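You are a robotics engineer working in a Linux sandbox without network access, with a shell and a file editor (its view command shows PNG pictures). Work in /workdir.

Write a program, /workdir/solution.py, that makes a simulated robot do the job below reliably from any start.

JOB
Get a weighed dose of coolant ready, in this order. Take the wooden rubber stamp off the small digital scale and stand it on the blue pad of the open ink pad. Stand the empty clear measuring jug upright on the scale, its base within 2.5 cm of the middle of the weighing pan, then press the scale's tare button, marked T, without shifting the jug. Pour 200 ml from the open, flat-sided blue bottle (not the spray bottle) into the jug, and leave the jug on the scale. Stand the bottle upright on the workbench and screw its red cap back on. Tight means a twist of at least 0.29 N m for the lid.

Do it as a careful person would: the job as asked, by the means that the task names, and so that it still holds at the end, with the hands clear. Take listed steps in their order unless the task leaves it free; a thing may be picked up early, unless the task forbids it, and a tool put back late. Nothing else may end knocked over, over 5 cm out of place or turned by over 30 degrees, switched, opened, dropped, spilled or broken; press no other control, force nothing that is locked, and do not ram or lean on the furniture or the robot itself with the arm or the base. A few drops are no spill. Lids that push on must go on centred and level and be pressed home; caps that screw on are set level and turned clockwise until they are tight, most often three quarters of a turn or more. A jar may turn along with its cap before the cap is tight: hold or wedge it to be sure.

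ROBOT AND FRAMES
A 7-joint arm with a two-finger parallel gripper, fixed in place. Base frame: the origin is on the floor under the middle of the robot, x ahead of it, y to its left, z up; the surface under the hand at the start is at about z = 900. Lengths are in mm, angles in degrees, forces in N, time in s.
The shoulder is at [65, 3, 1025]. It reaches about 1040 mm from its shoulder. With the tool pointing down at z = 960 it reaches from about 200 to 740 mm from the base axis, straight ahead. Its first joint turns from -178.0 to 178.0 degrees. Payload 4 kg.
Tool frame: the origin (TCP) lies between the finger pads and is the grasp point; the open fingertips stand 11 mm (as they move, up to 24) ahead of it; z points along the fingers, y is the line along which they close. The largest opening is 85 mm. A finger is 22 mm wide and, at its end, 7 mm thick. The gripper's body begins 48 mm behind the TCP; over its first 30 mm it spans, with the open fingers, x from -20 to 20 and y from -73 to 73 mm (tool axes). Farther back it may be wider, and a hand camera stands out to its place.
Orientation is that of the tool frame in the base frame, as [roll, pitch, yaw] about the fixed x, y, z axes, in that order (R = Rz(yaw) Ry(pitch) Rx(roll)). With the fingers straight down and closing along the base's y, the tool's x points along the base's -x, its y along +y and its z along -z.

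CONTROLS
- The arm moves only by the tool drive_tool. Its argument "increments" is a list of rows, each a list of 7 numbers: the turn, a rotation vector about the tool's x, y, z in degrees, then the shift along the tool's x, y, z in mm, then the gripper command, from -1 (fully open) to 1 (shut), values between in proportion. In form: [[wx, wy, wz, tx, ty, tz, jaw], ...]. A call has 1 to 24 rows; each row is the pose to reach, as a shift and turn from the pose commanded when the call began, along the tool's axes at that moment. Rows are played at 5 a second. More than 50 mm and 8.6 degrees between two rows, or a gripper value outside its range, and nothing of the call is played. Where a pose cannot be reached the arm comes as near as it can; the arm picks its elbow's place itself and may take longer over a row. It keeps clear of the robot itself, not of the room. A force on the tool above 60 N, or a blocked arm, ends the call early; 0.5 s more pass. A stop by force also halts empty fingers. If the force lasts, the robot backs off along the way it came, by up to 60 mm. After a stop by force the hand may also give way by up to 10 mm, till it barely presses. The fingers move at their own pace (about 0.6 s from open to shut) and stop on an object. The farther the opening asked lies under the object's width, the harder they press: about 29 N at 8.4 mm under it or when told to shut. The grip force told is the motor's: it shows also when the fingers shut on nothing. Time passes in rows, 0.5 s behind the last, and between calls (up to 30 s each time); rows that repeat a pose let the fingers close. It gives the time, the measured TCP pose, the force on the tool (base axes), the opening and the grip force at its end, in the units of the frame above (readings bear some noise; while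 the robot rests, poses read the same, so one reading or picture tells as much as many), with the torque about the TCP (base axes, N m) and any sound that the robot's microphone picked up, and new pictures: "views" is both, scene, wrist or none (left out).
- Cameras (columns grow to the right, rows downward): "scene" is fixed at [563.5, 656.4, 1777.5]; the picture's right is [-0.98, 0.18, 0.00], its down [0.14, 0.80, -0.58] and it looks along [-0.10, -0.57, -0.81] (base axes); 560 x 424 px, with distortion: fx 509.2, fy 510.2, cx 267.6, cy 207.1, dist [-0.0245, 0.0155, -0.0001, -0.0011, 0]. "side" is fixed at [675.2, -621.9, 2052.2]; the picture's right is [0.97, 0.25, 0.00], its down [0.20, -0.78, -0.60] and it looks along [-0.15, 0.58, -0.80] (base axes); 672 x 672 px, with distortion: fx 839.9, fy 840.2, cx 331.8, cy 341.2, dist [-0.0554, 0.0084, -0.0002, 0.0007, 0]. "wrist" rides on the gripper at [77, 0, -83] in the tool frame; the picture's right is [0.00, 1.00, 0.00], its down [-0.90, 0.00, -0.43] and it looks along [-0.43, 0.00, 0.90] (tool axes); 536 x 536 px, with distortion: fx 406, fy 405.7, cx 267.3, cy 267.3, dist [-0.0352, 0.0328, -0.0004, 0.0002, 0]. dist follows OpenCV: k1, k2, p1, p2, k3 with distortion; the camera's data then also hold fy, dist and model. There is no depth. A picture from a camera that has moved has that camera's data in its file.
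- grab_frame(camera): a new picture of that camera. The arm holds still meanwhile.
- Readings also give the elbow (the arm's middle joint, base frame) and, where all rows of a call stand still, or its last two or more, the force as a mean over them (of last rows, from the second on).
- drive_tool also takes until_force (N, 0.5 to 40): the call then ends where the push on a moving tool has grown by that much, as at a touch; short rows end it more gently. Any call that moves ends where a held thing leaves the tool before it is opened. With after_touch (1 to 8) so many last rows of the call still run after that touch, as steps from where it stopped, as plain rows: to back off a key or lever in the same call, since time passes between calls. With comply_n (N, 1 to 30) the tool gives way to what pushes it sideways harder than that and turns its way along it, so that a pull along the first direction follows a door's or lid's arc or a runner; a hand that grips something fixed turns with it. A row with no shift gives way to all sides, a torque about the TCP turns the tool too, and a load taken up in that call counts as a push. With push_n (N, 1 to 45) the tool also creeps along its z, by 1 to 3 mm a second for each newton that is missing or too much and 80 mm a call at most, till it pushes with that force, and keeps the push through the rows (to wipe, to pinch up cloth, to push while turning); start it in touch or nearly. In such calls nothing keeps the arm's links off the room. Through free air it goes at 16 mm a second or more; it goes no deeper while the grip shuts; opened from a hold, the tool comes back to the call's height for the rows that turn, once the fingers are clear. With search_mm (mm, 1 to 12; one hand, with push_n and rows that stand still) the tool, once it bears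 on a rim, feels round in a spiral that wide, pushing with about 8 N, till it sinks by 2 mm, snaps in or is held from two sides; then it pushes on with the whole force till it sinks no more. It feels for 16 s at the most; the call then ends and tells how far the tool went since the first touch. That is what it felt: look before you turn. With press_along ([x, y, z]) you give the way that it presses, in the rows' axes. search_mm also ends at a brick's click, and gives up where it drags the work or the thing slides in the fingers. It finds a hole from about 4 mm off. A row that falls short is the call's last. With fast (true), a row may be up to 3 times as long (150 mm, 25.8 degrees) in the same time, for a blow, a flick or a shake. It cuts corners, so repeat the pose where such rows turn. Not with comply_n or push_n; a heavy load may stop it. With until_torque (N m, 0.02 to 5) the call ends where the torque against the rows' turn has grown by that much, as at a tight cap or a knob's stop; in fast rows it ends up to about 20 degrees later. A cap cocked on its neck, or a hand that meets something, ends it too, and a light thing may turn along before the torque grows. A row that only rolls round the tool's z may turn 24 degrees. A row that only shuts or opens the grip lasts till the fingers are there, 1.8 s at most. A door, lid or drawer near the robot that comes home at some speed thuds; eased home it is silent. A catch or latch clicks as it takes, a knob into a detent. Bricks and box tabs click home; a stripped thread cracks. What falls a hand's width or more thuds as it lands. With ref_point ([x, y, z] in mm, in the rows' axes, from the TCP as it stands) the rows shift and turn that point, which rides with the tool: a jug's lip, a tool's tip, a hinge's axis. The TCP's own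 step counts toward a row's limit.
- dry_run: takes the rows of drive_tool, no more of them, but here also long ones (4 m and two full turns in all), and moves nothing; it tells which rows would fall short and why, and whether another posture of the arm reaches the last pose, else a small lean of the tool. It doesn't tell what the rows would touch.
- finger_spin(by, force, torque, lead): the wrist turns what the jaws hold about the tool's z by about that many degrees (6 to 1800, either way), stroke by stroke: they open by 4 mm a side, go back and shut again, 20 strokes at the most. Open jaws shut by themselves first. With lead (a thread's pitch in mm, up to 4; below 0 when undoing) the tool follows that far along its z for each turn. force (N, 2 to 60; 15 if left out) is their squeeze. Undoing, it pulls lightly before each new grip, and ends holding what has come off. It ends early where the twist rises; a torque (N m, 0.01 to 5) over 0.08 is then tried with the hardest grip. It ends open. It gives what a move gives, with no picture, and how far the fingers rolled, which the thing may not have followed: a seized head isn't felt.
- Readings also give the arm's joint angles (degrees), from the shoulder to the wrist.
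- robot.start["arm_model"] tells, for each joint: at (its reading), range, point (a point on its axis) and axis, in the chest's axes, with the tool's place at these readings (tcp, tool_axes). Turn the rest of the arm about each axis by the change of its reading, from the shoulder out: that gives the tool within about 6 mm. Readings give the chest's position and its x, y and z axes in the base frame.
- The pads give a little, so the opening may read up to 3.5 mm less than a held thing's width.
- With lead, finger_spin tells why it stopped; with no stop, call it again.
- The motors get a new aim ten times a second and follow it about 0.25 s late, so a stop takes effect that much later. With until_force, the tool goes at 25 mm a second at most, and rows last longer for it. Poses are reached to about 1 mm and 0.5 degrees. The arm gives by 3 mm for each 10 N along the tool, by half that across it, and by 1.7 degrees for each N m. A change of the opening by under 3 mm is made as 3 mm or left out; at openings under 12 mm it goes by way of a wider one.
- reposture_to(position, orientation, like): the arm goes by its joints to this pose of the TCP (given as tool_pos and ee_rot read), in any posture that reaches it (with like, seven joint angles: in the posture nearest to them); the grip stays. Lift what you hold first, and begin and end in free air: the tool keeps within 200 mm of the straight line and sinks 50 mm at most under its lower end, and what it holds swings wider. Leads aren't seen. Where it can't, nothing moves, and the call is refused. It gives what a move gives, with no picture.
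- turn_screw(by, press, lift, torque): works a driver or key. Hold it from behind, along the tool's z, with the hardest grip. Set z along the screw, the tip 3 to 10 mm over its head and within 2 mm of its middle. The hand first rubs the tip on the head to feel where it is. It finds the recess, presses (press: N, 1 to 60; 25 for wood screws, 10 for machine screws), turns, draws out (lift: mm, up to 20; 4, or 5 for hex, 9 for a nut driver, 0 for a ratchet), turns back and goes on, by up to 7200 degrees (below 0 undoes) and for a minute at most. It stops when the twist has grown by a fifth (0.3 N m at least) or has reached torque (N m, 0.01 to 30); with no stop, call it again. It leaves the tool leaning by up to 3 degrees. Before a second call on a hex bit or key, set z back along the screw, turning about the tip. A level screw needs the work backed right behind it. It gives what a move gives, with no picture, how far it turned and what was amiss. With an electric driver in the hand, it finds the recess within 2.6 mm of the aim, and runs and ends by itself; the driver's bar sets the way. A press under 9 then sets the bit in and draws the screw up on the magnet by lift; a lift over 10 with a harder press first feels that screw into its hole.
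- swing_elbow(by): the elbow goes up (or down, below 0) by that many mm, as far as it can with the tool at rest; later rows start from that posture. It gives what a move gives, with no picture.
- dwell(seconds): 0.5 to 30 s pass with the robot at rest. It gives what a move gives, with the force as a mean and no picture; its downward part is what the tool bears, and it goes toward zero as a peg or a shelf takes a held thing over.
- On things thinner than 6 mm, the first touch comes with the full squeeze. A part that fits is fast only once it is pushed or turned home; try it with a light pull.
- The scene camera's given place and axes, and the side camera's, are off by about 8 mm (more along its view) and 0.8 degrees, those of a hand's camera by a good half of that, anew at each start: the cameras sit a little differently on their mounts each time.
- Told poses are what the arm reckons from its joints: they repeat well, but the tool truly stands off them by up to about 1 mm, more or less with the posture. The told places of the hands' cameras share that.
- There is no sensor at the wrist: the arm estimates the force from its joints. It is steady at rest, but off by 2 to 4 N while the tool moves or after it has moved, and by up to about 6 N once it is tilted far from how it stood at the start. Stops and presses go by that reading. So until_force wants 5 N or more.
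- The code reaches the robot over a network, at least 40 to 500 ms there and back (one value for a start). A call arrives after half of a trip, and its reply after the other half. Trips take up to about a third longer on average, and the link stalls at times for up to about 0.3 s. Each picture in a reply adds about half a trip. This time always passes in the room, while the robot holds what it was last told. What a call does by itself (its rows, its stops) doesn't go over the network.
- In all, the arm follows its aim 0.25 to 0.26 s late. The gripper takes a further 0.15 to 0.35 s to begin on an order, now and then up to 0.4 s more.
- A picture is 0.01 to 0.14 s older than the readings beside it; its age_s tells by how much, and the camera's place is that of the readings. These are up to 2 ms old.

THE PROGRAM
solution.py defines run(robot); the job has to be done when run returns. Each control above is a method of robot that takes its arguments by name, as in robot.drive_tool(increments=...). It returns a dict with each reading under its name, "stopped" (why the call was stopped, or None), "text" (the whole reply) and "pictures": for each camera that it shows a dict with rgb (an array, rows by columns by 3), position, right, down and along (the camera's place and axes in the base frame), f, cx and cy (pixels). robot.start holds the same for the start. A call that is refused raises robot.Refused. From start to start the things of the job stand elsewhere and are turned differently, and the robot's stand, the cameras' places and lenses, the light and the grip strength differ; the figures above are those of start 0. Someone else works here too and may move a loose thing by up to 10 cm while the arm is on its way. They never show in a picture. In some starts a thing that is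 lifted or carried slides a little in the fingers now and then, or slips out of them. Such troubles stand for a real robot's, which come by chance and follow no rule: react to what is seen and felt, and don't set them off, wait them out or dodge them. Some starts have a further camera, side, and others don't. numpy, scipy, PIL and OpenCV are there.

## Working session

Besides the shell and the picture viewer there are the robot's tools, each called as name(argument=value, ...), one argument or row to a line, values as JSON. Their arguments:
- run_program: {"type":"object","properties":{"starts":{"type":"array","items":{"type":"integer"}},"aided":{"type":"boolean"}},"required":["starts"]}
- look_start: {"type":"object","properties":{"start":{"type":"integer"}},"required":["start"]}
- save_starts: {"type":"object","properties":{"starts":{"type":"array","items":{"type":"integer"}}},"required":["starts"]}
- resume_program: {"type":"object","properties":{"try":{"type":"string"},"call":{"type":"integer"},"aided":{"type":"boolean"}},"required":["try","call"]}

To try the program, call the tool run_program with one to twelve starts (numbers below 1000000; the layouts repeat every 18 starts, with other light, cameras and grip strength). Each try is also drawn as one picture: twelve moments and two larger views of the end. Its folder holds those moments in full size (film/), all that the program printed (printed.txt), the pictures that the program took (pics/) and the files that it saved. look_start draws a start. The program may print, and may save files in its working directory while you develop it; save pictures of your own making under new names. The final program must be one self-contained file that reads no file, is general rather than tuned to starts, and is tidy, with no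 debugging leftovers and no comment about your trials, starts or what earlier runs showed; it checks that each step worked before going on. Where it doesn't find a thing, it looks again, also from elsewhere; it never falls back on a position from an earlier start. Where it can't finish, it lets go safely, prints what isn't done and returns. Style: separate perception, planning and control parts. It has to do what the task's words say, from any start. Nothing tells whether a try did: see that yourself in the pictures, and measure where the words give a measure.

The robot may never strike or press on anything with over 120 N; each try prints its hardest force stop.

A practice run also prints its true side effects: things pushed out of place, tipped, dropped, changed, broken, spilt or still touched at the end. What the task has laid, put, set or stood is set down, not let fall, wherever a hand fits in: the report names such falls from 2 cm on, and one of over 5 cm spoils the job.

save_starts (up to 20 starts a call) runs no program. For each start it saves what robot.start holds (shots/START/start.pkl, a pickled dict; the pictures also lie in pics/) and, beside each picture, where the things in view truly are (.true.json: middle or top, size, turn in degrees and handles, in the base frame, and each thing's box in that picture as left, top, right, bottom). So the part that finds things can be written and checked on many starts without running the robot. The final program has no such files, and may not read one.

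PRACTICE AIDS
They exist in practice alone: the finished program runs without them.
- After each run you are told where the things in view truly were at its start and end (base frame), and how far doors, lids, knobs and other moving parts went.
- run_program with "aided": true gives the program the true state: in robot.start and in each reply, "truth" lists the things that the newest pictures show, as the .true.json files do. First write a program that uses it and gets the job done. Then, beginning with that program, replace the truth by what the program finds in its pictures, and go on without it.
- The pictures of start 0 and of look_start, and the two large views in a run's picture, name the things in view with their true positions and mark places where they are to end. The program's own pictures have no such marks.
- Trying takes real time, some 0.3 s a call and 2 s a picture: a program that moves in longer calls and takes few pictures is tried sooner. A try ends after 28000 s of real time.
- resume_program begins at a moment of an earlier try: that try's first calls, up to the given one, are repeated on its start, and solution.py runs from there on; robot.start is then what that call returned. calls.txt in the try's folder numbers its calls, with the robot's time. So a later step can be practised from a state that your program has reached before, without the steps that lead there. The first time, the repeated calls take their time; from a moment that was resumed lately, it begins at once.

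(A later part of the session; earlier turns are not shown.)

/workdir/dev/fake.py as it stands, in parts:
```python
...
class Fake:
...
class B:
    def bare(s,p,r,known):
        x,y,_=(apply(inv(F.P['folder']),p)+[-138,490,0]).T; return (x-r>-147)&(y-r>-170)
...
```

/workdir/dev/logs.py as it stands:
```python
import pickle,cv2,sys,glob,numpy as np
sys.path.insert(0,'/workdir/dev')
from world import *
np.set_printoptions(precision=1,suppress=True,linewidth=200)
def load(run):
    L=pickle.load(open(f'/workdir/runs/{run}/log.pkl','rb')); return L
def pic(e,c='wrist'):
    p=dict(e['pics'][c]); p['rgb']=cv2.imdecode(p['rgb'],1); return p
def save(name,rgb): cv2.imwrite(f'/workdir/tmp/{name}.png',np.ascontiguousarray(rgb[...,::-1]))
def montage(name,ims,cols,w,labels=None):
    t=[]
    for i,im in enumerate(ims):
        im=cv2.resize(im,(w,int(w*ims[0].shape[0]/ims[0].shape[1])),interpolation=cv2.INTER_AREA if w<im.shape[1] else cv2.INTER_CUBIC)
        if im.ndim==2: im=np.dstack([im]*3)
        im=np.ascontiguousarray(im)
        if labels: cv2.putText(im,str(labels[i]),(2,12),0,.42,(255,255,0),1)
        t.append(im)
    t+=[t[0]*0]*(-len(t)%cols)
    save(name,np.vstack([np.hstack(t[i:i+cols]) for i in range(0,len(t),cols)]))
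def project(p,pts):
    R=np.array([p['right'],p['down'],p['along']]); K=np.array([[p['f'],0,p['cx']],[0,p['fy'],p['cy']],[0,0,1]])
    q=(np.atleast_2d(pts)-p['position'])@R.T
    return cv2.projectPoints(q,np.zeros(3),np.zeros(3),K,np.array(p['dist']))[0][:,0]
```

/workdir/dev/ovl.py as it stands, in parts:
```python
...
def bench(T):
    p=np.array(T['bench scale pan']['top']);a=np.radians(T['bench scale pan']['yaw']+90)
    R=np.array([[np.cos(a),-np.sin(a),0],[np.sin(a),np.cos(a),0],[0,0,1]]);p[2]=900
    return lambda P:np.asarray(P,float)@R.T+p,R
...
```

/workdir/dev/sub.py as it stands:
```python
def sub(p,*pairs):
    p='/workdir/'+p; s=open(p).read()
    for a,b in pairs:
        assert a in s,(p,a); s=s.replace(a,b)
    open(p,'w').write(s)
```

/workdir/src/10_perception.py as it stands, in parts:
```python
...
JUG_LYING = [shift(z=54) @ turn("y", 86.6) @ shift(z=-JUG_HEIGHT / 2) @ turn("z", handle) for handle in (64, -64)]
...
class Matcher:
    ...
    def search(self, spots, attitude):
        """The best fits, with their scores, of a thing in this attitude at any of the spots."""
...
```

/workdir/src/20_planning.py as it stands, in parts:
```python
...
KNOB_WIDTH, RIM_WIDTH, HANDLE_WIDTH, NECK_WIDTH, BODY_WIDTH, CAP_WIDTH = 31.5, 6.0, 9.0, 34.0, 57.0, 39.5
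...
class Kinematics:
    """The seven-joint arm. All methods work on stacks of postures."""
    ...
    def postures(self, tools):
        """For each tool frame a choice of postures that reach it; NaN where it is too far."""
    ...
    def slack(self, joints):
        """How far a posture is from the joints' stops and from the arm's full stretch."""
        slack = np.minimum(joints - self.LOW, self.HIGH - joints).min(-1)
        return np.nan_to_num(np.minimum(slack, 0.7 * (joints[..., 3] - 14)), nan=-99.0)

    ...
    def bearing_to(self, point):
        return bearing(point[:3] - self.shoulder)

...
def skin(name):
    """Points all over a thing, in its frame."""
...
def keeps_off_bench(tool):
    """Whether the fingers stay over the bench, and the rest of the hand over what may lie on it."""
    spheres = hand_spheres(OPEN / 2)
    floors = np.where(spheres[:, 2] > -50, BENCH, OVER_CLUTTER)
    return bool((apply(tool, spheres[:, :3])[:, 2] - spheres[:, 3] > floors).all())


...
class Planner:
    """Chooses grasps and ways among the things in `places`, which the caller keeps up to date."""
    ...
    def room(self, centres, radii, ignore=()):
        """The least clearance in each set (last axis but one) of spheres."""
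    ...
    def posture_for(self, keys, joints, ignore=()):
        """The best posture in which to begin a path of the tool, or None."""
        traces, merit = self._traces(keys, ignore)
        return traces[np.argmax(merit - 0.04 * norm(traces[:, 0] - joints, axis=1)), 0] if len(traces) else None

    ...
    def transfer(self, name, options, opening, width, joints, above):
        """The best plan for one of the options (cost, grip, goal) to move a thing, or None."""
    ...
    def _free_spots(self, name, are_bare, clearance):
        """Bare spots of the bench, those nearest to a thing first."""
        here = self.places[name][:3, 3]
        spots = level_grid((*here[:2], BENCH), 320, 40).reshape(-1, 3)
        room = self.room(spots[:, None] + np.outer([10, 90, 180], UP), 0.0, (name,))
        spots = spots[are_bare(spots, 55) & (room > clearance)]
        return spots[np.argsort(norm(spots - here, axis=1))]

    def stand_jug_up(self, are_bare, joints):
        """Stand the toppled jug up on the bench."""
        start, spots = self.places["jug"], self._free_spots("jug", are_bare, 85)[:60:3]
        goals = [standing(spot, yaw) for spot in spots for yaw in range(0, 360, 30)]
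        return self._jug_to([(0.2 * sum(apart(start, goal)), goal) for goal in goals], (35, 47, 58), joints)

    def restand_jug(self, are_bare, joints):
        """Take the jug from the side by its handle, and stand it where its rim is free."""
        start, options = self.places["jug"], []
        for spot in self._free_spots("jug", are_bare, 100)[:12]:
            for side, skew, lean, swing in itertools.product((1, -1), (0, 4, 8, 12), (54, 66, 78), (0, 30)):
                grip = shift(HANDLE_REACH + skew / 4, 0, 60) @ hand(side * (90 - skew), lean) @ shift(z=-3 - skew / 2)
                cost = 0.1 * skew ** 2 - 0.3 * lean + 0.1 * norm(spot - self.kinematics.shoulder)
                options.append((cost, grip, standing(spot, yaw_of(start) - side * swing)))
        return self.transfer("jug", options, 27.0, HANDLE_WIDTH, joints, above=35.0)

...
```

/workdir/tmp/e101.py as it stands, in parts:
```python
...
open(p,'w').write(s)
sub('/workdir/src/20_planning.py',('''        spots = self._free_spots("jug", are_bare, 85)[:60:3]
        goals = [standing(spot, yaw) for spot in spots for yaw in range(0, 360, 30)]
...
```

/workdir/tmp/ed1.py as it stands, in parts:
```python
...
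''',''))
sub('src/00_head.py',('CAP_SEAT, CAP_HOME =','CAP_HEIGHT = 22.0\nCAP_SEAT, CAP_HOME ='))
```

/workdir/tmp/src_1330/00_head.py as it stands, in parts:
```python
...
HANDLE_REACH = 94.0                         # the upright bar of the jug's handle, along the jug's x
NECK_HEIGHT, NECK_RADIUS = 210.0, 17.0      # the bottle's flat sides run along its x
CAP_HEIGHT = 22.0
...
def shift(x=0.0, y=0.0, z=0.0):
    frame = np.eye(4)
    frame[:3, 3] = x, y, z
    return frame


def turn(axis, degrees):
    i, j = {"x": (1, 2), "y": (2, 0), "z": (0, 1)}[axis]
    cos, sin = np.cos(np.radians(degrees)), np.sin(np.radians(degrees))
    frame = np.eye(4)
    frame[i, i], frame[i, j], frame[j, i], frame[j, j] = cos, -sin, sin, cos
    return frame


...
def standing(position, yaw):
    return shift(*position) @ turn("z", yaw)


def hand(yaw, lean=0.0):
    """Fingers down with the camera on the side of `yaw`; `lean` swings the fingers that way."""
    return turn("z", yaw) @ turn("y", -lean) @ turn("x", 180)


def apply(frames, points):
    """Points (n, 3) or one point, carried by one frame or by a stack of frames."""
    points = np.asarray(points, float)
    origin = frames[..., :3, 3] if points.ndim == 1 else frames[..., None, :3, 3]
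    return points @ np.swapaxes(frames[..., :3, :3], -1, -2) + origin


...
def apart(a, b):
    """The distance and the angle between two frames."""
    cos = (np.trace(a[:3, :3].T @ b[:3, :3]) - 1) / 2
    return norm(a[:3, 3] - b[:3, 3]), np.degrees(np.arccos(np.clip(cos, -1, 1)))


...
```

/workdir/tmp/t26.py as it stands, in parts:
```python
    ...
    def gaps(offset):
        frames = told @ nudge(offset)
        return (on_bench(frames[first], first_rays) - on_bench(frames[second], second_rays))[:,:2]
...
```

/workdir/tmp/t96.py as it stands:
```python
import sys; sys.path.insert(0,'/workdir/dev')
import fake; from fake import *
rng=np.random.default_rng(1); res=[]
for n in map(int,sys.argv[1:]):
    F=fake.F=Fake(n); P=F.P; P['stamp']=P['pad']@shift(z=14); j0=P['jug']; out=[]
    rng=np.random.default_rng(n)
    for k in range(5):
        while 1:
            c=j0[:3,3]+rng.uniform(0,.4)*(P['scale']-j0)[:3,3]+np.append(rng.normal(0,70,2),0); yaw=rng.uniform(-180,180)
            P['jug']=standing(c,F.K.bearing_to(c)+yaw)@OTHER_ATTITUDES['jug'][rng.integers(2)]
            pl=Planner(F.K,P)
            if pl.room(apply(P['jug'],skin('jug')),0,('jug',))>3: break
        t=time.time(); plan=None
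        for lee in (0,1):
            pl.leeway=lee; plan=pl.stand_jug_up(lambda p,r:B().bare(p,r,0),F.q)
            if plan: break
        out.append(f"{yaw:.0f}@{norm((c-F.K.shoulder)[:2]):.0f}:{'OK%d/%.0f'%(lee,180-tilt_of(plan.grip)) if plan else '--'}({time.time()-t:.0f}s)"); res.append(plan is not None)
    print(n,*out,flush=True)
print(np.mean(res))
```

run_program(
  starts=[1,4,9,12,15],
  aided=true,
)

```text
start 1: the program ran to its end; ended at 219 s after 88 calls; force stops 0; side effects: none; picture: runs/036_start1/film.png
truly, at the start (base frame, mm): rubber stamp middle [414.0, -20.0, 957.0], turned 0.0 degrees; ink top [833.0, -35.0, 914.0], turned 6.0 degrees; measuring jug middle [629.0, 142.0, 972.0], turned 0.0 degrees; bench scale pan top [414.0, -20.0, 918.0], turned -90.0 degrees; bench scale tare button middle [310.0, -75.0, 919.0], slid to -0.0 (shut 0.0, open 2.0); coolant bottle middle [307.0, 223.0, 1011.0], turned 94.0 degrees; workbench top top [596.0, 30.0, 900.0], turned -90.0 degrees; bench scale middle [396.0, -20.0, 909.0], turned -90.0 degrees; thick steel plate middle [376.0, -310.0, 901.0], turned 91.0 degrees
truly, at the end (base frame, mm): rubber stamp middle [834.0, -36.0, 953.0], turned 5.0 degrees; ink top [833.0, -35.0, 914.0], turned 6.0 degrees; measuring jug middle [427.0, -22.0, 990.0], turned 0.0 degrees; bench scale pan top [414.0, -20.0, 918.0], turned -90.0 degrees; bench scale tare button middle [310.0, -75.0, 919.0], slid to -0.0 (shut 0.0, open 2.0); coolant bottle middle [307.0, 223.0, 1011.0], turned 94.0 degrees; workbench top top [596.0, 30.0, 900.0], turned -90.0 degrees; bench scale middle [396.0, -20.0, 909.0], turned -90.0 degrees; thick steel plate middle [376.0, -310.0, 901.0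], turned 91.0 degrees; sanding block middle [576.0, -330.0, 915.0], turned 80.0 degrees; sponge middle [696.0, -170.0, 916.0]; middle workbench drawer middle [467.0, 30.0, 777.0], slid to 0.0 (shut 0.0, open 445.0); degreaser bottle middle [826.0, -170.0, 1012.0], turned -160.0 degrees
truly, parts that move: bench scale tare button slides from 0 (shut) to 2 (open) mm: -0 at the start, -0 to -0 on the way, -0 at the end; folder bending handle turns from 0 (shut) to 100 (open) degrees: -0 at the start, -0 to -0 on the way, -0 at the end; folder clamp turns from 0 (shut) to 80 (open) degrees: 80 at the start, 80 to 80 on the way, 80 at the end; press lever turns from 0 (shut) to 80 (open) degrees: -0 at the start, -0 to -0 on the way, -0 at the end; degreaser bottle trigger turns from 0 (shut) to 20 (open) degrees: -0 at the start, -0 to -0 on the way, -0 at the end; middle workbench drawer slides from 0 (shut) to 445 (open) mm: 0 at the start, 0 to 0 on the way, 0 at the end
    60 survey {'scale': 2.0, 'pad': 1.5, 'stamp': 1.6, 'bottle': 1.2, 'cap': 1.4, 'jug': 2.7, 'folder': [-133.0, 491.0], 'spray': [402.0, -156.0]} mount [2.  2.6 7.7]
laid at [612.4  93.8 949.7] -90.00000000000001 150
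    156 locate jug moved 50 error [-1.  71.8 98.7] tilt 86
[]
calls 89 pictures 26 clock 218.6 real 461 cpu 46

start 4: the program ran to its end; ended at 195 s after 87 calls; force stops 0; side effects: jug tipped; picture: runs/036_start4/film.png
truly, at the start (base frame, mm): rubber stamp middle [660.0, -4.0, 957.0], turned 45.0 degrees; ink top [838.0, 250.0, 914.0], turned -180.0 degrees; measuring jug middle [686.0, 425.0, 972.0], turned 45.0 degrees; bench scale pan top [660.0, -4.0, 918.0], turned -45.0 degrees; bench scale tare button middle [626.0, -117.0, 919.0], slid to -0.0 (shut 0.0, open 2.0); coolant bottle middle [548.0, 231.0, 1011.0], turned 152.0 degrees; workbench top top [754.0, 160.0, 900.0], turned -45.0 degrees; folder clamp middle [436.0, 464.0, 1064.0], turned to 80.0 degrees (shut 0.0, open 80.0); press lever middle [96.0, 542.0, 1243.0], turned to -0.0 degrees (shut 0.0, open 80.0); folder bending handle middle [288.0, 316.0, 962.0], turned to -0.0 degrees (shut 0.0, open 100.0); press ram middle [40.0, 549.0, 1127.0], slid to 0.0 (shut 0.0, open 69.0); lid middle [361.0, 177.0, 911.0], turned 45.0 degrees; marking die middle [40.0, 549.0, 1020.0], slid to -0.0 (shut 0.0, open 12.0)
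truly, at the end (base frame, mm): rubber stamp middle [836.0, 251.0, 953.0], turned 1.0 degrees; ink top [838.0, 250.0, 914.0], turned -180.0 degrees; measuring jug middle [593.0, 463.0, 948.0], turned 119.0 degrees; bench scale pan top [660.0, -4.0, 918.0], turned -45.0 degrees; bench scale tare button middle [626.0, -117.0, 919.0], slid to -0.0 (shut 0.0, open 2.0); coolant bottle middle [548.0, 231.0, 1011.0], turned 152.0 degrees; workbench top top [754.0, 160.0, 900.0], turned -45.0 degrees; folder clamp middle [436.0, 464.0, 1064.0], turned to 80.0 degrees (shut 0.0, open 80.0); washer middle [494.0, 728.0, 1108.0], turned 135.0 degrees; folder bending handle middle [288.0, 316.0, 962.0], turned to -0.0 degrees (shut 0.0, open 100.0); top right parts cabinet drawer middle [501.0, 770.0, 1132.0], slid to 0.0 (shut 0.0, open 125.0); washer middle [484.0, 789.0, 1108.0], turned 140.0 degrees; middle right parts cabinet drawer middle [501.0, 770.0, 1035.0], slid to 0.0 (shut 0.0, open 125.0); lid middle [361.0, 177.0, 911.0], turned 45.0 degrees
truly, parts that move: bench scale tare button slides from 0 (shut) to 2 (open) mm: -0 at the start, -0 to -0 on the way, -0 at the end; folder clamp turns from 0 (shut) to 80 (open) degrees: 80 at the start, 80 to 80 on the way, 80 at the end; press lever turns from 0 (shut) to 80 (open) degrees: -0 at the start, -0 to -0 on the way, -0 at the end; folder bending handle turns from 0 (shut) to 100 (open) degrees: -0 at the start, -0 to -0 on the way, -0 at the end; press ram slides from 0 (shut) to 69 (open) mm: 0 at the start, 0 to 0 on the way, 0 at the end; marking die slides from 0 (shut) to 12 (open) mm: -0 at the start, -0 to -0 on the way, -0 at the end; middle workbench drawer slides from 0 (shut) to 445 (open) mm: 0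 at the start, 0 to 0 on the way, 0 at the end; degreaser bottle trigger turns from 0 (shut) to 20 (open) degrees: -0 at the start, -0 to -0 on the way, -0 at the end
    54 survey {'scale': 1.4, 'pad': 3.1, 'stamp': 1.7, 'bottle': 2.5, 'cap': 2.2, 'jug': 2.7, 'folder': [-135.0, 491.0]} mount [4.1 4.6 9.6]
laid at [713.9 449.  949.7] -90.00000000000001 131
    137 locate jug moved 50 error [-1.5 72.9 98.7] tilt 86
Setback: the arm was stopped (stopped in row 6: the held thing left the tool; the commanded pose is now the measured one).
    195 locate jug moved 50 error [62.5 34.4 98.7] tilt 86
Setback: there is no room to take the jug.
Setback: there is no room to take the jug.
Setback: there is no room to take the jug.
Setback: there is no room to take the jug.
Setback: there is no room to take the jug.
Setback: there is no room to take the jug.
Setback: there is no room to take the jug.
[(<bound method Job.move_jug of <<run_path>.Job object at 0x7f29ef3b5d30>>, 'stand the jug on the scale')]
calls 88 pictures 25 clock 194.9 real 400 cpu 46

start 9: the program ran to its end; ended at 234 s after 98 calls; force stops 0; side effects: none; picture: runs/036_start9/film.png
truly, at the start (base frame, mm): rubber stamp middle [378.0, 208.0, 957.0], turned 45.0 degrees; ink top [470.0, 431.0, 914.0], turned 20.0 degrees; measuring jug middle [309.0, 727.0, 972.0], turned 45.0 degrees; bench scale pan top [378.0, 208.0, 918.0], turned -45.0 degrees; bench scale tare button middle [343.0, 95.0, 919.0], slid to -0.0 (shut 0.0, open 2.0); coolant bottle middle [240.0, 286.0, 1011.0], turned 56.0 degrees; workbench top top [471.0, 372.0, 900.0], turned -45.0 degrees; lid middle [78.0, 389.0, 911.0], turned 45.0 degrees; folder bending handle middle [5.0, 528.0, 962.0],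 turned to -0.0 degrees (shut 0.0, open 100.0); folder clamp middle [153.0, 676.0, 1064.0], turned to 80.0 degrees (shut 0.0, open 80.0)
truly, at the end (base frame, mm): rubber stamp middle [471.0, 430.0, 953.0], turned 20.0 degrees; ink top [470.0, 431.0, 914.0], turned 20.0 degrees; measuring jug middle [391.0, 214.0, 990.0], turned 43.0 degrees; bench scale pan top [378.0, 208.0, 918.0], turned -45.0 degrees; bench scale tare button middle [343.0, 95.0, 919.0], slid to -0.0 (shut 0.0, open 2.0); coolant bottle middle [240.0, 286.0, 1011.0], turned 56.0 degrees; workbench top top [471.0, 372.0, 900.0], turned -45.0 degrees; bench scale middle [365.0, 195.0, 909.0], turned -45.0 degrees; thick steel plate middle [556.0, -24.0, 901.0], turned 136.0 degrees; ink pad middle [458.0, 464.0, 908.0], turned 20.0 degrees; sanding block middle [711.0, 103.0, 915.0], turned 125.0 degrees; lid middle [78.0, 389.0, 911.0], turned 45.0 degrees; sponge middle [683.0, 301.0, 916.0]
truly, parts that move: bench scale tare button slides from 0 (shut) to 2 (open) mm: -0 at the start, -0 to -0 on the way, -0 at the end; folder bending handle turns from 0 (shut) to 100 (open) degrees: -0 at the start, -0 to -0 on the way, -0 at the end; folder clamp turns from 0 (shut) to 80 (open) degrees: 80 at the start, 80 to 80 on the way, 80 at the end; top right parts cabinet drawer slides from 0 (shut) to 125 (open) mm: 0 at the start, 0 to 0 on the way, 0 at the end; middle right parts cabinet drawer slides from 0 (shut) to 125 (open) mm: 0 at the start, 0 to 0 on the way, 0 at the end; bottom right parts cabinet drawer slides from 0 (shut) to 125 (open) mm: 0 at the start, 0 to 0 on the way, 0 at the end; middle middle parts cabinet drawer slides from 0 (shut) to 125 (open) mm: 0 at the start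, 0 to 0 on the way, 0 at the end; bottom middle parts cabinet drawer slides from 0 (shut) to 125 (open) mm: 0 at the start, 0 to 0 on the way, 0 at the end
    54 survey {'scale': 2.7, 'pad': 1.4, 'stamp': 2.1, 'bottle': 1.7, 'cap': 2.6, 'jug': 3.4, 'folder': [-132.0, 491.0], 'spray': [402.0, -157.0]} mount [ 1.4 -0.7 -5.6]
laid at [377.4 826.5 949.7] -90.00000000000001 136
    149 locate jug moved 50 error [-1.2 70.7 98.7] tilt 86
[]
calls 99 pictures 26 clock 233.2 real 511 cpu 39

start 12: the program ran to its end; ended at 261 s after 101 calls; force stops 0; side effects: none; picture: runs/036_start12/film.png
truly, at the start (base frame, mm): rubber stamp middle [519.0, 66.0, 957.0], turned 45.0 degrees; ink top [742.0, 284.0, 914.0], turned -35.0 degrees; measuring jug middle [469.0, 575.0, 972.0], turned 45.0 degrees; bench scale pan top [519.0, 66.0, 918.0], turned -45.0 degrees; bench scale tare button middle [484.0, -46.0, 919.0], slid to -0.0 (shut 0.0, open 2.0); coolant bottle middle [363.0, 241.0, 1011.0], turned -116.0 degrees; workbench top top [612.0, 231.0, 900.0], turned -45.0 degrees; bench scale middle [506.0, 54.0, 909.0], turned -45.0 degrees; lid middle [219.0, 247.0, 911.0], turned 45.0 degrees
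truly, at the end (base frame, mm): rubber stamp middle [743.0, 286.0, 953.0], turned -35.0 degrees; ink top [742.0, 284.0, 914.0], turned -35.0 degrees; measuring jug middle [531.0, 75.0, 990.0], turned 44.0 degrees; bench scale pan top [519.0, 66.0, 918.0], turned -45.0 degrees; bench scale tare button middle [484.0, -46.0, 919.0], slid to -0.0 (shut 0.0, open 2.0); coolant bottle middle [363.0, 241.0, 1011.0], turned -116.0 degrees; workbench top top [612.0, 231.0, 900.0], turned -45.0 degrees; bench scale middle [506.0, 54.0, 909.0], turned -45.0 degrees; thick steel plate middle [697.0, -165.0, 901.0], turned 136.0 degrees; sanding block middle [853.0, -38.0, 915.0], turned 125.0 degrees; sponge middle [824.0, 160.0, 916.0]; lid middle [219.0, 247.0, 911.0], turned 45.0 degrees
truly, parts that move: bench scale tare button slides from 0 (shut) to 2 (open) mm: -0 at the start, -0 to -0 on the way, -0 at the end; folder bending handle turns from 0 (shut) to 100 (open) degrees: -0 at the start, -0 to -0 on the way, -0 at the end; folder clamp turns from 0 (shut) to 80 (open) degrees: 80 at the start, 80 to 80 on the way, 80 at the end; press lever turns from 0 (shut) to 80 (open) degrees: -0 at the start, -0 to -0 on the way, -0 at the end; degreaser bottle trigger turns from 0 (shut) to 20 (open) degrees: -0 at the start, -0 to -0 on the way, -0 at the end; top right parts cabinet drawer slides from 0 (shut) to 125 (open) mm: 0 at the start, 0 to 0 on the way, 0 at the end; middle right parts cabinet drawer slides from 0 (shut) to 125 (open) mm: 0 at the start, 0 to 0 on the way, 0 at the end; bottom right parts cabinet drawer slides from 0 (shut) to 125 (open) mm: 0 at the start, 0 to 0 on the way, 0 at the end
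    68 survey {'scale': 1.9, 'pad': 1.6, 'stamp': 1.6, 'bottle': 1.6, 'cap': 1.5, 'jug': 3.1, 'folder': [-135.0, 491.0], 'spray': [407.0, -153.0]} mount [-3.   1.2  0.2]
laid at [496.4 475.9 949.7] -90.00000000000001 163
    176 locate jug moved 50 error [ 1.4 71.6 98.7] tilt 86
[]
calls 102 pictures 26 clock 260.4 real 550 cpu 41

start 15: the program ran to its end; ended at 248 s after 104 calls; force stops 0; side effects: none; picture: runs/036_start15/film.png
truly, at the start (base frame, mm): rubber stamp middle [625.0, -40.0, 957.0], turned 45.0 degrees; ink top [721.0, 230.0, 914.0], turned 165.0 degrees; measuring jug middle [514.0, 285.0, 972.0], turned 45.0 degrees; bench scale pan top [625.0, -40.0, 918.0], turned -45.0 degrees; bench scale tare button middle [590.0, -152.0, 919.0], slid to -0.0 (shut 0.0, open 2.0); coolant bottle middle [419.0, 102.0, 1011.0], turned 22.0 degrees; workbench top top [718.0, 124.0, 900.0], turned -45.0 degrees; lid middle [325.0, 141.0, 911.0], turned 45.0 degrees; bench scale middle [612.0, -52.0, 909.0], turned -45.0 degrees; folder bending handle middle [253.0, 281.0, 962.0], turned to -0.0 degrees (shut 0.0, open 100.0)
truly, at the end (base frame, mm): rubber stamp middle [723.0, 230.0, 953.0], turned -16.0 degrees; ink top [721.0, 230.0, 914.0], turned 165.0 degrees; measuring jug middle [636.0, -31.0, 990.0], turned 44.0 degrees; bench scale pan top [625.0, -40.0, 918.0], turned -45.0 degrees; bench scale tare button middle [590.0, -152.0, 919.0], slid to -0.0 (shut 0.0, open 2.0); coolant bottle middle [419.0, 102.0, 1011.0], turned 22.0 degrees; workbench top top [718.0, 124.0, 900.0], turned -45.0 degrees; bench scale middle [612.0, -52.0, 909.0], turned -45.0 degrees; thick steel plate middle [803.0, -272.0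, 901.0], turned 136.0 degrees; middle workbench drawer middle [627.0, 33.0, 777.0], slid to 0.0 (shut 0.0, open 445.0); sanding block middle [959.0, -144.0, 915.0], turned 125.0 degrees; sponge middle [931.0, 54.0, 916.0]; ink pad middle [711.0, 195.0, 908.0], turned 165.0 degrees
truly, parts that move: bench scale tare button slides from 0 (shut) to 2 (open) mm: -0 at the start, -0 to -0 on the way, -0 at the end; folder bending handle turns from 0 (shut) to 100 (open) degrees: -0 at the start, -0 to -0 on the way, -0 at the end; folder clamp turns from 0 (shut) to 80 (open) degrees: 80 at the start, 80 to 80 on the way, 80 at the end; press lever turns from 0 (shut) to 80 (open) degrees: -0 at the start, -0 to -0 on the way, -0 at the end; middle workbench drawer slides from 0 (shut) to 445 (open) mm: 0 at the start, 0 to 0 on the way, 0 at the end
    62 survey {'scale': 0.0, 'pad': 1.4, 'stamp': 0.8, 'bottle': 0.4, 'cap': 0.4, 'jug': 1.2, 'folder': [-134.0, 492.0]} mount [-1.3 -1.  -2.2]
laid at [543.4 306.5 949.7] -90.00000000000001 152
    166 locate jug moved 52 error [-7.7 71.4 98.7] tilt 86
[]
calls 104 pictures 26 clock 247.4 real 543 cpu 41
```

```bash
cd /workdir && tail -32 runs/036_start4/trace.txt | cut -c1-260
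```

```text
## confirm {'jug': 124.2} 
62 dev_run/move_jug/restand/transfer/take/come_up/advance/move/drive 150.9 drive_ p[736.9, 286.8, 1024.6] F[2.3, 0.7, -0.8] Mz0.18 gap 42.0/0.1 q[3, 43, -2, 78, -76, 50, -14] 
63 dev_run/move_jug/restand/transfer/take/come_up/confirm/look       picture wrist
## confirm {'jug': 123.6} 
64 dev_run/move_jug/restand/transfer/take/feel/drive 153.9 drive_ p[754.9, 320.5, 1004.2] F[1.5, 0.0, 0.3] Mz0.05 gap 42.0/0.0 q[6, 47, -2, 74, -77, 47, -15] 
65 dev_run/move_jug/restand/transfer/take/grip/hold_still 156.1 drive_ p[754.7, 320.3, 1003.9] F[1.7, -0.2, 0.8] Mz0.08 gap 7.2/25.7 q[6, 47, -2, 74, -77, 47, -15] 
66 dev_run/move_jug/restand/transfer/take/move/drive 157.5 drive_ p[754.4, 320.7, 1039.2] F[2.0, -0.7, -1.4] Mz0.25 gap 7.2/25.6 q[6, 45, -1, 72, -74, 49, -20] 
67 dev_run/move_jug/restand/transfer/advance/move/drive 161.0 drive_ p[711.5, 405.3, 1066.3] F[-0.2, 2.0, 3.2] Mz0.12 gap 7.2/25.6 q[24, 43, 9, 55, -45, 56, -6] 
68 dev_run/move_jug/restand/transfer/advance/move/drive 164.5 drive_ p[670.0, 490.2, 1088.0] F[0.8, 0.4, -1.4] Mz-0.17 gap 7.2/25.8 q[45, 44, 17, 45, -15, 57, 15] 
69 dev_run/move_jug/restand/transfer/advance/move/drive 165.6 drive_ p[670.0, 490.4, 1078.8] F[1.6, 0.0, -0.6] Mz-0.19 gap 7.2/25.3 q[45, 44, 16, 46, -16, 56, 14] 
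70 dev_run/move_jug/restand/transfer/lower/move/drive 166.6 drive_ p[669.6, 489.7, 1079.8] F[1.8, -0.6, -1.0] Mz-0.01 gap 7.2/25.7 q[45, 44, 16, 47, -16, 56, 14] 
71 dev_run/move_jug/restand/transfer/lower/feel/drive 171.6 drive_ p[670.0, 490.4, 1033.5] F[0.2, 0.0, 1.9] Mz0.05 gap 7.2/26.0 q[45, 44, 15, 54, -16, 48, 16] ["stopped in row 21: the force on the tool changed by as much as was asked; the commanded pose now li
72 dev_run/move_jug/restand/transfer/release/grip/hold_still 173.3 drive_ p[670.1, 490.2, 1033.5] F[0.1, 0.0, 1.8] Mz0.05 gap 41.5/0.1 q[45, 44, 15, 54, -16, 48, 16] 
73 dev_run/move_jug/restand/transfer/withdraw/move/drive 174.8 drive_ p[634.5, 460.5, 1098.5] F[0.8, 0.9, 0.3] Mz-0.06 gap 41.5/0.0 q[46, 36, 16, 58, -14, 52, 16] 
74 dev_run/move_jug/restand/transfer/confirm/look       picture wrist
## confirm {'jug': 0.6} 
75 dev_run/move_jug/transfer/take/come_up/travel/follow/repose 177.2 repost p[621.1, 426.3, 1125.9] F[0.9, 0.2, -0.5] Mz0.06 gap 41.5/0.2 q[31, 32, -1, 59, -14, 57, 32]  miss 1
76 dev_run/move_jug/transfer/take/come_up/confirm/look       picture wrist
## confirm {'jug': 2.2} 
77 dev_run/move_jug/transfer/take/come_up/advance/move/drive 179.0 drive_ p[642.0, 462.2, 1070.7] F[1.1, 0.2, -0.6] Mz0.12 gap 41.5/0.1 q[34, 38, 0, 58, -13, 51, 30] 
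78 dev_run/move_jug/transfer/take/come_up/confirm/look       picture wrist
## confirm {'jug': 2.2} 
79 dev_run/move_jug/transfer/take/feel/drive 182.0 drive_ p[656.8, 480.2, 1034.8] F[0.1, 0.3, 0.7] Mz0.09 gap 41.5/0.0 q[35, 42, 0, 57, -12, 48, 29] 
80 dev_run/move_jug/transfer/take/grip/hold_still 183.7 drive_ p[657.1, 479.9, 1034.6] F[0.4, 1.0, 1.3] Mz0.13 gap 6.5/25.7 q[35, 42, 0, 57, -12, 48, 29] 
81 dev_run/move_jug/transfer/take/move/drive 185.7 drive_ p[656.9, 479.6, 1145.9] F[0.2, -0.5, 0.2] Mz0.04 gap 0.0/20.1 q[34, 43, 0, 34, -12, 69, 27] ['heard: thud', 'stopped in row 6: the held thing left the tool; the commanded pose is now the measured one']
82 dev_run/recover/wait 186.9 dwell p[657.0, 479.5, 1145.8] F[0.0, 0.1, 1.0] Mz0.04 gap 0.0/20.5 q[34, 43, 0, 34, -12, 69, 27] 
83 dev_run/recover/go_back/grip/hold_still 188.4 drive_ p[657.0, 479.5, 1145.8] F[-0.2, 0.0, 0.9] Mz0.04 gap 42.4/0.1 q[34, 43, 0, 34, -12, 69, 27] 
84 dev_run/recover/go_back/rise_to/move/drive 190.0 drive_ p[655.9, 479.1, 1205.9] F[1.6, 0.3, -0.7] Mz-0.09 gap 42.4/0.1 q[34, 53, 1, 2, -12, 91, 23] 
85 dev_run/locate/visit/travel/follow/repose 193.2 repost p[547.5, 391.6, 1248.1] F[1.4, 0.1, 1.6] Mz-0.05 gap 42.4/0.1 q[39, 20, 0, 54, 0, 70, 0]  miss 0
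86 dev_run/locate/visit/grip/hold_still 194.9 drive_ p[547.4, 391.6, 1248.2] F[1.7, 0.4, 1.1] Mz-0.04 gap 84.8/0.0 q[39, 20, 0, 54, 0, 71, 0] 
87 dev_run/locate/look       picture wrist
## locate jug moved 50 error [62.5 34.4 98.7] tilt 86
```

View /workdir/runs/036_start4/film.png

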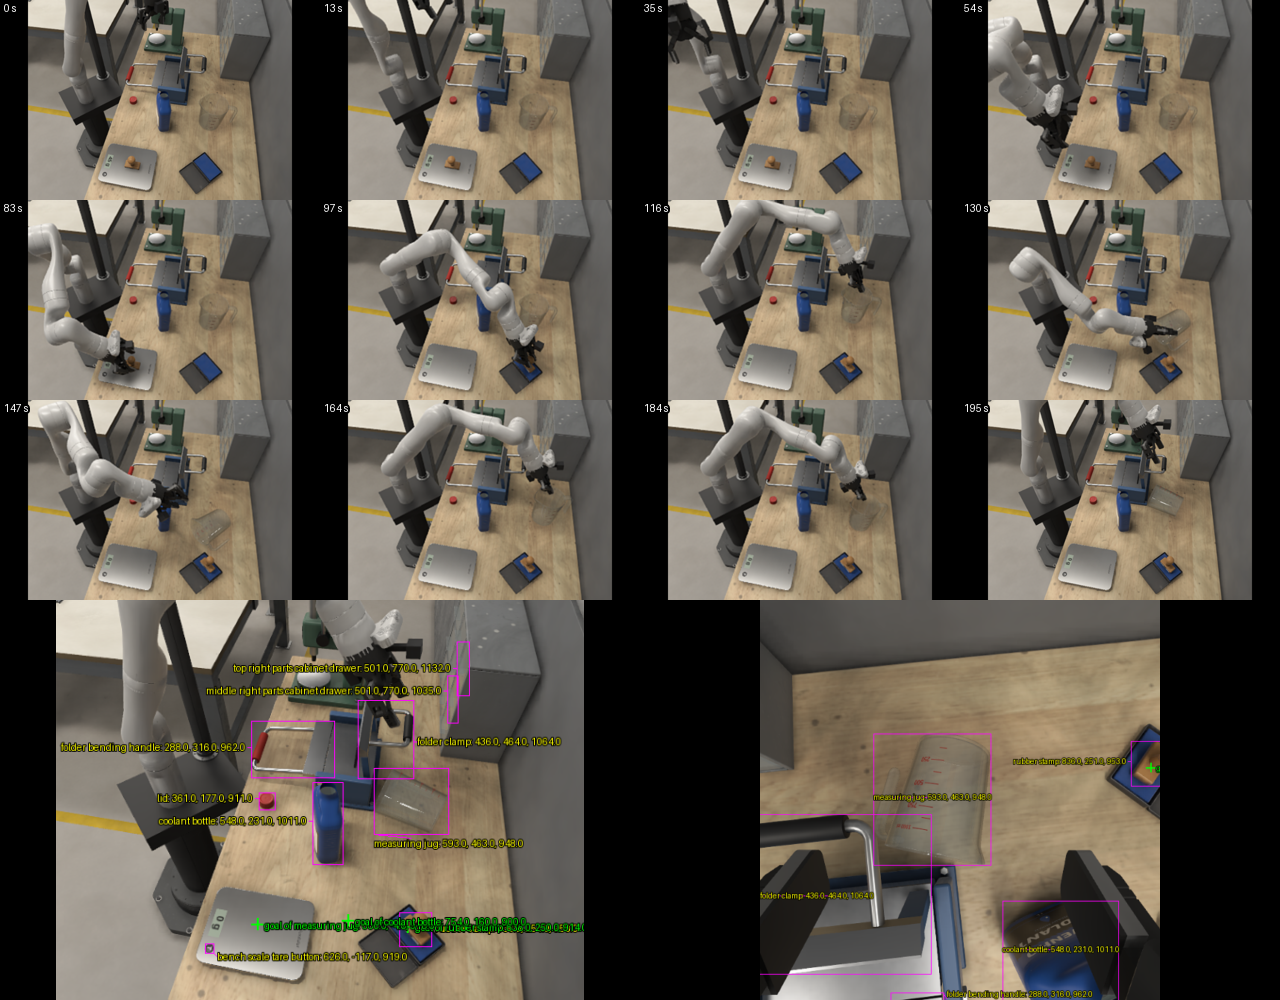

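```bash
cd /workdir && python - <<'EOF'
import glob,re
rows=[]
for f in sorted(glob.glob('runs/0[23]*/trace.txt')):
    L=[l for l in open(f) if not l.startswith('##') and 'picture' not in l]
    for i,l in enumerate(L):
        if re.search(r'move_jug/transfer/take/grip',l):
            def g(l):
                p=eval(re.search(r' p(\[.*?\])',l)[1]); m=re.search(r'gap ([\d.]+)/([\d.-]+)',l); q=eval(re.search(r' q(\[.*?\])',l)[1]); return p,float(m[1]),float(m[2]),q
            try: a,b=g(l),g(L[i+1])
            except: continue
            j=i+1; gaps=[]; lost=''
            while j<len(L) and 'move_jug' in L[j] and 'release' not in L[j]:
                try: gaps.append(g(L[j])[1])
                except: pass
                if 'left the tool' in L[j] or gaps[-1]<1: lost='LOST@%d'%(j-i)
                j+=1
            rows.append((round(b[0][2]-a[0][2]),f.split('/')[1],a[1],a[2],a[3][3],b[3][3],min(gaps),lost))
rows.sort()
print(len(rows))
import collections
print(collections.Counter((round(r[0]/20)*20,bool(r[-1])) for r in rows))
for r in rows:
    if r[0]>70 or r[-1]: print(*r)
print(sorted(collections.Counter(r[2] for r in rows).items()))
EOF
grep -n "" runs/032_start2025/calls.txt | sed -n 52,66p | cut -c1-250
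```

```text
51
Counter({(0, False): 25, (60, False): 19, (20, False): 2, (180, False): 2, (40, False): 1, (120, True): 1, (120, False): 1})
111 036_start4 6.5 25.7 57 34 0.0 LOST@1
111 036_start9 6.5 21.4 53 29 6.0 
180 028_start50 5.3 28.5 71 29 5.3 
180 031_start68 5.1 29.1 71 28 5.1 
[(4.4, 1), (4.8, 1), (4.9, 1), (5.0, 1), (5.1, 2), (5.2, 7), (5.3, 6), (5.6, 2), (5.8, 1), (5.9, 5), (6.0, 10), (6.1, 8), (6.5, 3), (6.8, 1), (7.2, 1), (8.3, 1)]
52:52 128.2 s drive_tool
53:53 128.4 s grab_frame
54:54 132.6 s reposture_to
55:55 132.8 s grab_frame
56:56 139.2 s reposture_to
57:57 139.5 s grab_frame
58:58 143.6 s reposture_to
59:59 144.6 s reposture_to
60:60 144.9 s grab_frame
61:61 147.5 s reposture_to
62:62 147.8 s grab_frame
63:63 150.2 s reposture_to
64:64 150.5 s grab_frame
65:65 153.0 s reposture_to
66:66 153.2 s grab_frame
```

```bash
cd /workdir && for r in 033_start2025 034_start2025 035_start2025; do echo == $r; head -12 runs/$r/printed.txt | cut -c1-300; done; grep "move_jug" runs/033_start2025/trace.txt | grep -v picture | cut -c1-220 | head -12; python - <<'EOF'
import sys; sys.path.insert(0,'/workdir/tmp')
from t70 import *
L=load('036_start4'); e=L[80]; P=e['places']; pl=Planner(Kinematics([0,0,1025]),P)
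for z in range(0,120,20): print(z, pl.room(apply(shift(z=z)@P['jug'],skin('jug')),0,('jug',)).round(),end='; ')
print(P['jug'][:3,3]); print(np.array(L[81]['kw']['increments']).round(1)); print(L[81]['rep']['text'])
EOF
```

```text
== 033_start2025
    56 survey {'scale': 2.1, 'pad': 1.3, 'stamp': 1.6, 'bottle': 1.5, 'cap': 1.2, 'jug': 3.3, 'folder': [-133.0, 492.0], 'spray': [401.0, -154.0]} mount [-2.3  3.8  0.8]
    260 squeeze 35.7 onset 72.5(69)=13 last 197 201 204 198 201 201 201 fallbacks 0 of 41
The scale shows 201 g.
    389 dabs 1 turns 257-(264) 263+(3) 265+(2) 266+(2)
calls 220 pictures 94 clock 410.7 real 1243 cpu 39
== 034_start2025
clock: 114.9
tool_pos: [384.3, 649.6, 1045.0]
ee_rot: [-175.8, -24.3, 42.9]
wrist_force: [0.6, 1.0, -0.1]
moment: [-0.38, 0.07, 0.02]
finger_gap: 6.1
finger_force: 34.4
joint angles: [65.5, 42.8, -0.2, 48.6, 6.0, 64.7, -23.2]
elbow: [183.0, 258.0, 1333.9]
joints allow a turn about the tool's z of: [170.0, -210.0]
chest position: [-0.1, 0.1, 1025.0]
chest axes: [[1.0, 0.0, 0.0], [0.0, 1.0, 0.0], [0.0, 0.0, 1.0]]
== 035_start2025
clock: 116.6
tool_pos: [383.9, 649.8, 1145.6]
ee_rot: [-175.8, -23.8, 42.9]
wrist_force: [1.2, 1.1, -1.1]
moment: [-0.27, 0.1, -0.07]
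finger_gap: 6.1
finger_force: 34.4
joint angles: [65.5, 47.8, -0.2, 19.6, 5.2, 88.9, -20.8]
elbow: [194.0, 281.0, 1306.9]
joints allow a turn about the tool's z of: [160.0, -200.0]
chest position: [-0.1, 0.1, 1025.0]
chest axes: [[1.0, 0.0, 0.0], [0.0, 1.0, 0.0], [0.0, 0.0, 1.0]]
37 move_jug/transfer/take/come_up/grip/hold_still 101.6 drive_ p[470.6, 430.5, 1059.4] F[0.2, 1.6, 0.6] Mz-0.14 gap 42.0/0.1 q[47, 42, 2, 42, -1, 96, 4] 
38 move_jug/transfer/take/come_up/travel/follow/repose 104.2 repost p[311.6, 634.4, 1136.1] F[0.5, 0.2, 1.6] Mz-0.06 gap 42.0/0.0 q[72, 37, 1, 43, 7, 77, -28]  miss 1
40 move_jug/transfer/take/come_up/advance/move/drive 106.0 drive_ p[326.3, 655.5, 1076.1] F[0.6, 1.8, 2.9] Mz-0.13 gap 42.0/0.1 q[71, 40, 1, 48, 7, 69, -29] 
42 move_jug/transfer/take/feel/drive 109.2 drive_ p[338.8, 671.4, 1035.0] F[0.7, 2.2, 2.1] Mz0.01 gap 42.0/0.1 q[71, 44, 1, 48, 7, 65, -29] 
43 move_jug/transfer/take/grip/hold_still 111.0 drive_ p[338.3, 671.2, 1035.3] F[0.8, 2.4, 1.3] Mz-0.09 gap 6.1/35.1 q[71, 44, 1, 49, 7, 64, -28] 
44 move_jug/transfer/take/move/drive 112.1 drive_ p[338.6, 671.9, 1044.1] F[1.6, 1.6, -0.5] Mz-0.12 gap 6.1/34.8 q[70, 44, 1, 47, 7, 66, -28] 
45 move_jug/transfer/advance/move/drive 113.6 drive_ p[384.1, 649.8, 1044.8] F[1.2, 2.7, -0.3] Mz-0.13 gap 6.1/34.8 q[66, 43, 0, 48, 6, 65, -23] 
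46 move_jug/transfer/advance/move/drive 115.3 drive_ p[384.3, 650.4, 1145.7] F[1.2, 0.5, -0.5] Mz0.04 gap 6.1/34.5 q[66, 48, 0, 19, 5, 89, -21] 
47 move_jug/transfer/advance/move/drive 120.1 drive_ p[417.6, 163.3, 1144.2] F[0.4, 1.5, -0.3] Mz-0.03 gap 6.1/34.7 q[23, -4, 11, 97, -16, 69, 36] 
48 move_jug/transfer/advance/move/drive 121.5 drive_ p[417.4, 163.6, 1098.3] F[0.2, 1.3, 0.9] Mz-0.1 gap 6.1/34.8 q[23, -3, 11, 105, -18, 61, 39] 
50 move_jug/transfer/lower/move/drive 122.9 drive_ p[416.1, 161.9, 1098.9] F[1.8, 2.6, 0.1] Mz-0.13 gap 6.1/34.6 q[23, -3, 11, 105, -18, 61, 39] 
51 move_jug/transfer/lower/feel/drive 127.9 drive_ p[416.3, 162.0, 1053.0] F[0.2, 1.3, 2.2] Mz-0.04 gap 6.1/35.3 q[23, -1, 10, 112, -19, 52, 41] ["stopped in row 21: the force on the tool changed by as much as was asked;
0 60.0; 20 60.0; 40 60.0; 60 60.0; 80 60.0; 100 60.0; [708.7 452.3 900. ]
[[  0.1   0.   -0.1   4.7   0.6  -6.7   1. ]
 [  0.3   0.   -0.4  16.4   2.1 -23.4   1. ]
 [  0.6   0.1  -0.7  31.6   4.  -45.1   1. ]
 [  0.9   0.1  -1.1  46.7   6.  -66.7   1. ]
 [  1.1   0.1  -1.3  58.4   7.4 -83.4   1. ]
 [  1.2   0.1  -1.4  63.1   8.  -90.1   1. ]]
clock: 185.7
tool_pos: [656.9, 479.6, 1145.9]
ee_rot: [174.9, -34.8, 62.4]
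wrist_force: [0.2, -0.5, 0.2]
moment: [0.05, 0.03, 0.04]
finger_gap: 0.0
finger_force: 20.1
joint angles: [34.3, 43.2, -0.2, 34.4, -11.5, 69.1, 27.3]
elbow: [300.9, 158.0, 1332.0]
joints allow a turn about the tool's z of: [210.0, -160.0]
chest position: [0.1, 0.0, 1024.8]
chest axes: [[1.0, 0.0, 0.0], [0.0, 1.0, 0.0], [0.0, 0.0, 1.0]]
heard: thud
stopped in row 6: the held thing left the tool; the commanded pose is now the measured one
```

```bash
cd /workdir && cp -r src tmp/src_1400 && cp tmp/src_1330/20_planning.py src/20_planning.py && python - <<'EOF'
import sys; sys.path.insert(0,'/workdir/dev')
from sub import sub
sub('src/20_planning.py',('''    def restand_jug(self, are_bare, joints):
''','''    def stand_jug_up(self, are_bare, joints):
        """Take the toppled jug by the top of its handle, and stand it on the bench."""
        start, spots = self.places["jug"], self._free_spots("jug", are_bare, 85)[:90:3]
        grips = [shift(*HANDLE_TOP) @ turn("x", side) @ hand(facing, lean) @ shift(z=-14)
                 for side, facing, lean in itertools.product((90, -90), (0, 180), range(-20, 21, 10))]
        goals = [standing(spot, yaw) for spot in spots for yaw in range(0, 360, 30)]
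        options = [(0.2 * sum(apart(start, goal)), grip, goal)
                   for grip in grips if keeps_off_bench(start @ grip) for goal in goals]
        return self.transfer("jug", options, 42.0, RIM_WIDTH, joints, above=45.0)

    def restand_jug(self, are_bare, joints):
'''))
sub('src/00_head.py',('''NECK_HEIGHT, NECK_RADIUS =''','''HANDLE_TOP = np.array([80.0, 0.0, 134.5])   # middle of the level bar that joins it to the rim
NECK_HEIGHT, NECK_RADIUS ='''))
EOF
dev/build.sh; sed -i "s/OTHER_ATTITUDES\['jug'\]/JUG_LYING/; s/180-tilt_of(plan.grip)/180-tilt_of(P['jug']@plan.grip)/" tmp/t96.py; (python tmp/t96.py 0 2 4 6 8 10 > tmp/a.txt & python tmp/t96.py 1 3 5 7 9 11 > tmp/b.txt; wait); cat tmp/a.txt tmp/b.txt
```

```text
1956 solution.py
0 16@711:--(0s) 15@571:--(0s) -135@764:--(0s) -68@766:--(0s) -39@804:OK0/46(1s)
2 -22@685:--(0s) -40@713:OK0/46(1s) -16@708:--(0s) -106@728:--(0s) -50@648:--(0s)
4 -151@705:--(0s) 134@675:--(0s) -25@764:--(0s) -55@648:--(0s) -69@687:--(0s)
6 65@657:--(1s) -142@571:--(1s) 99@623:--(0s) 133@536:OK0/16(1s) -104@631:--(0s)
8 -126@661:OK0/7(1s) -38@681:--(0s) 74@663:OK0/16(0s) 40@720:--(0s) -46@691:--(0s)
10 -27@867:--(0s) 54@842:--(0s) -175@768:--(0s) -97@836:--(0s) -52@819:--(0s)
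0.16666666666666666
1 162@587:OK0/26(0s) 18@508:OK0/7(0s) -61@583:--(0s) -35@586:OK0/46(0s) -79@537:--(0s)
3 -10@640:--(0s) 47@666:OK0/7(0s) -26@620:--(0s) -75@567:--(0s) -103@645:OK0/26(0s)
5 -162@628:--(2s) -23@674:--(0s) -82@618:--(0s) -98@659:OK0/7(0s) -63@648:--(0s)
7 -99@645:--(0s) -88@716:OK0/36(1s) 105@651:OK0/36(0s) -122@492:OK0/36(0s) -12@763:--(0s)
9 -170@624:OK0/7(0s) 102@723:--(0s) -99@751:--(0s) 62@707:--(0s) 42@757:--(0s)
11 -170@732:--(0s) 4@664:--(0s) -127@657:--(0s) -168@669:--(1s) 35@606:--(0s)
0.3333333333333333
```

```bash
cd /workdir && cat > tmp/t102.py <<'EOF'
import sys; sys.path.insert(0,'/workdir/dev')
import fake; from fake import *
for n in map(int,sys.argv[1:]):
    F=fake.F=Fake(n); P=F.P; P['stamp']=P['pad']@shift(z=14); j0=P['jug']; out=[]
    rng=np.random.default_rng(n)
    for k in range(5):
        while 1:
            c=j0[:3,3]+rng.uniform(0,.4)*(P['scale']-j0)[:3,3]+np.append(rng.normal(0,70,2),0); yaw=rng.uniform(-180,180)
            P['jug']=standing(c,F.K.bearing_to(c)+yaw)@JUG_LYING[rng.integers(2)]
            pl=Planner(F.K,P)
            if pl.room(apply(P['jug'],skin('jug')),0,('jug',))>3: break
        info=[]
        r=pl._ranked
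        def rk(costs,keys,*a):
            o=r(costs,keys,*a); s=pl.kinematics.slack(pl.kinematics.postures(keys)).max(-1)
            info.append((len(keys),(s>2).mean(0).round(2).tolist(),len(o),sum(pl.posture_for(keys[i],F.q,('jug',)) is not None for i in o[:30]),sum(pl.posture_for(keys[i],F.q,('jug',)) is not None for i in o[::max(1,len(o)//30)]))); return o
        pl._ranked=rk
        plan=pl.stand_jug_up(lambda p,r:B().bare(p,r,0),F.q)
        print(n,round(yaw),round(norm((c-F.K.shoulder)[:2])),plan is not None,info)
EOF
python tmp/t102.py 0 2 4 5
```

```text
0 16 711 False [(756, [0.0, 0.0, 0.39, 0.39, 0.36], 0, 0, 0)]
0 15 571 False [(648, [1.0, 1.0, 0.42, 0.42, 0.37], 0, 0, 0)]
0 -135 764 False [(972, [0.0, 0.0, 0.32, 0.32, 0.33], 0, 0, 0)]
0 -68 766 False [(756, [0.0, 0.0, 0.34, 0.33, 0.33], 0, 0, 0)]
0 -39 804 True [(1080, [0.11, 0.11, 0.33, 0.33, 0.33], 6, 6, 6)]
2 -22 685 False [(1512, [0.0, 0.0, 0.4, 0.4, 0.38], 0, 0, 0)]
2 -40 713 True [(1080, [0.78, 1.0, 0.39, 0.39, 0.38], 64, 24, 28)]
2 -16 708 False [(1296, [0.0, 0.0, 0.43, 0.43, 0.39], 0, 0, 0)]
2 -106 728 False [(1080, [0.0, 0.0, 0.37, 0.37, 0.36], 0, 0, 0)]
2 -50 648 False [(1296, [1.0, 1.0, 0.4, 0.4, 0.38], 0, 0, 0)]
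4 -151 705 False [(1188, [0.0, 0.0, 0.4, 0.4, 0.39], 0, 0, 0)]
4 134 675 False [(1188, [0.0, 0.0, 0.38, 0.38, 0.37], 0, 0, 0)]
4 -25 764 False [(1296, [0.0, 0.0, 0.41, 0.41, 0.4], 0, 0, 0)]
4 -55 648 False [(1296, [0.0, 0.0, 0.37, 0.37, 0.37], 0, 0, 0)]
4 -69 687 False [(1296, [1.0, 1.0, 0.39, 0.39, 0.38], 0, 0, 0)]
5 -162 628 False [(1728, [0.22, 0.67, 0.46, 0.46, 0.4], 24, 0, 0)]
5 -23 674 False [(1836, [0.0, 0.0, 0.47, 0.47, 0.41], 0, 0, 0)]
5 -82 618 False [(1944, [0.0, 0.0, 0.47, 0.46, 0.42], 0, 0, 0)]
5 -98 659 True [(1512, [1.0, 1.0, 0.48, 0.48, 0.42], 47, 3, 3)]
5 -63 648 False [(1944, [0.0, 0.0, 0.45, 0.45, 0.4], 0, 0, 0)]
```

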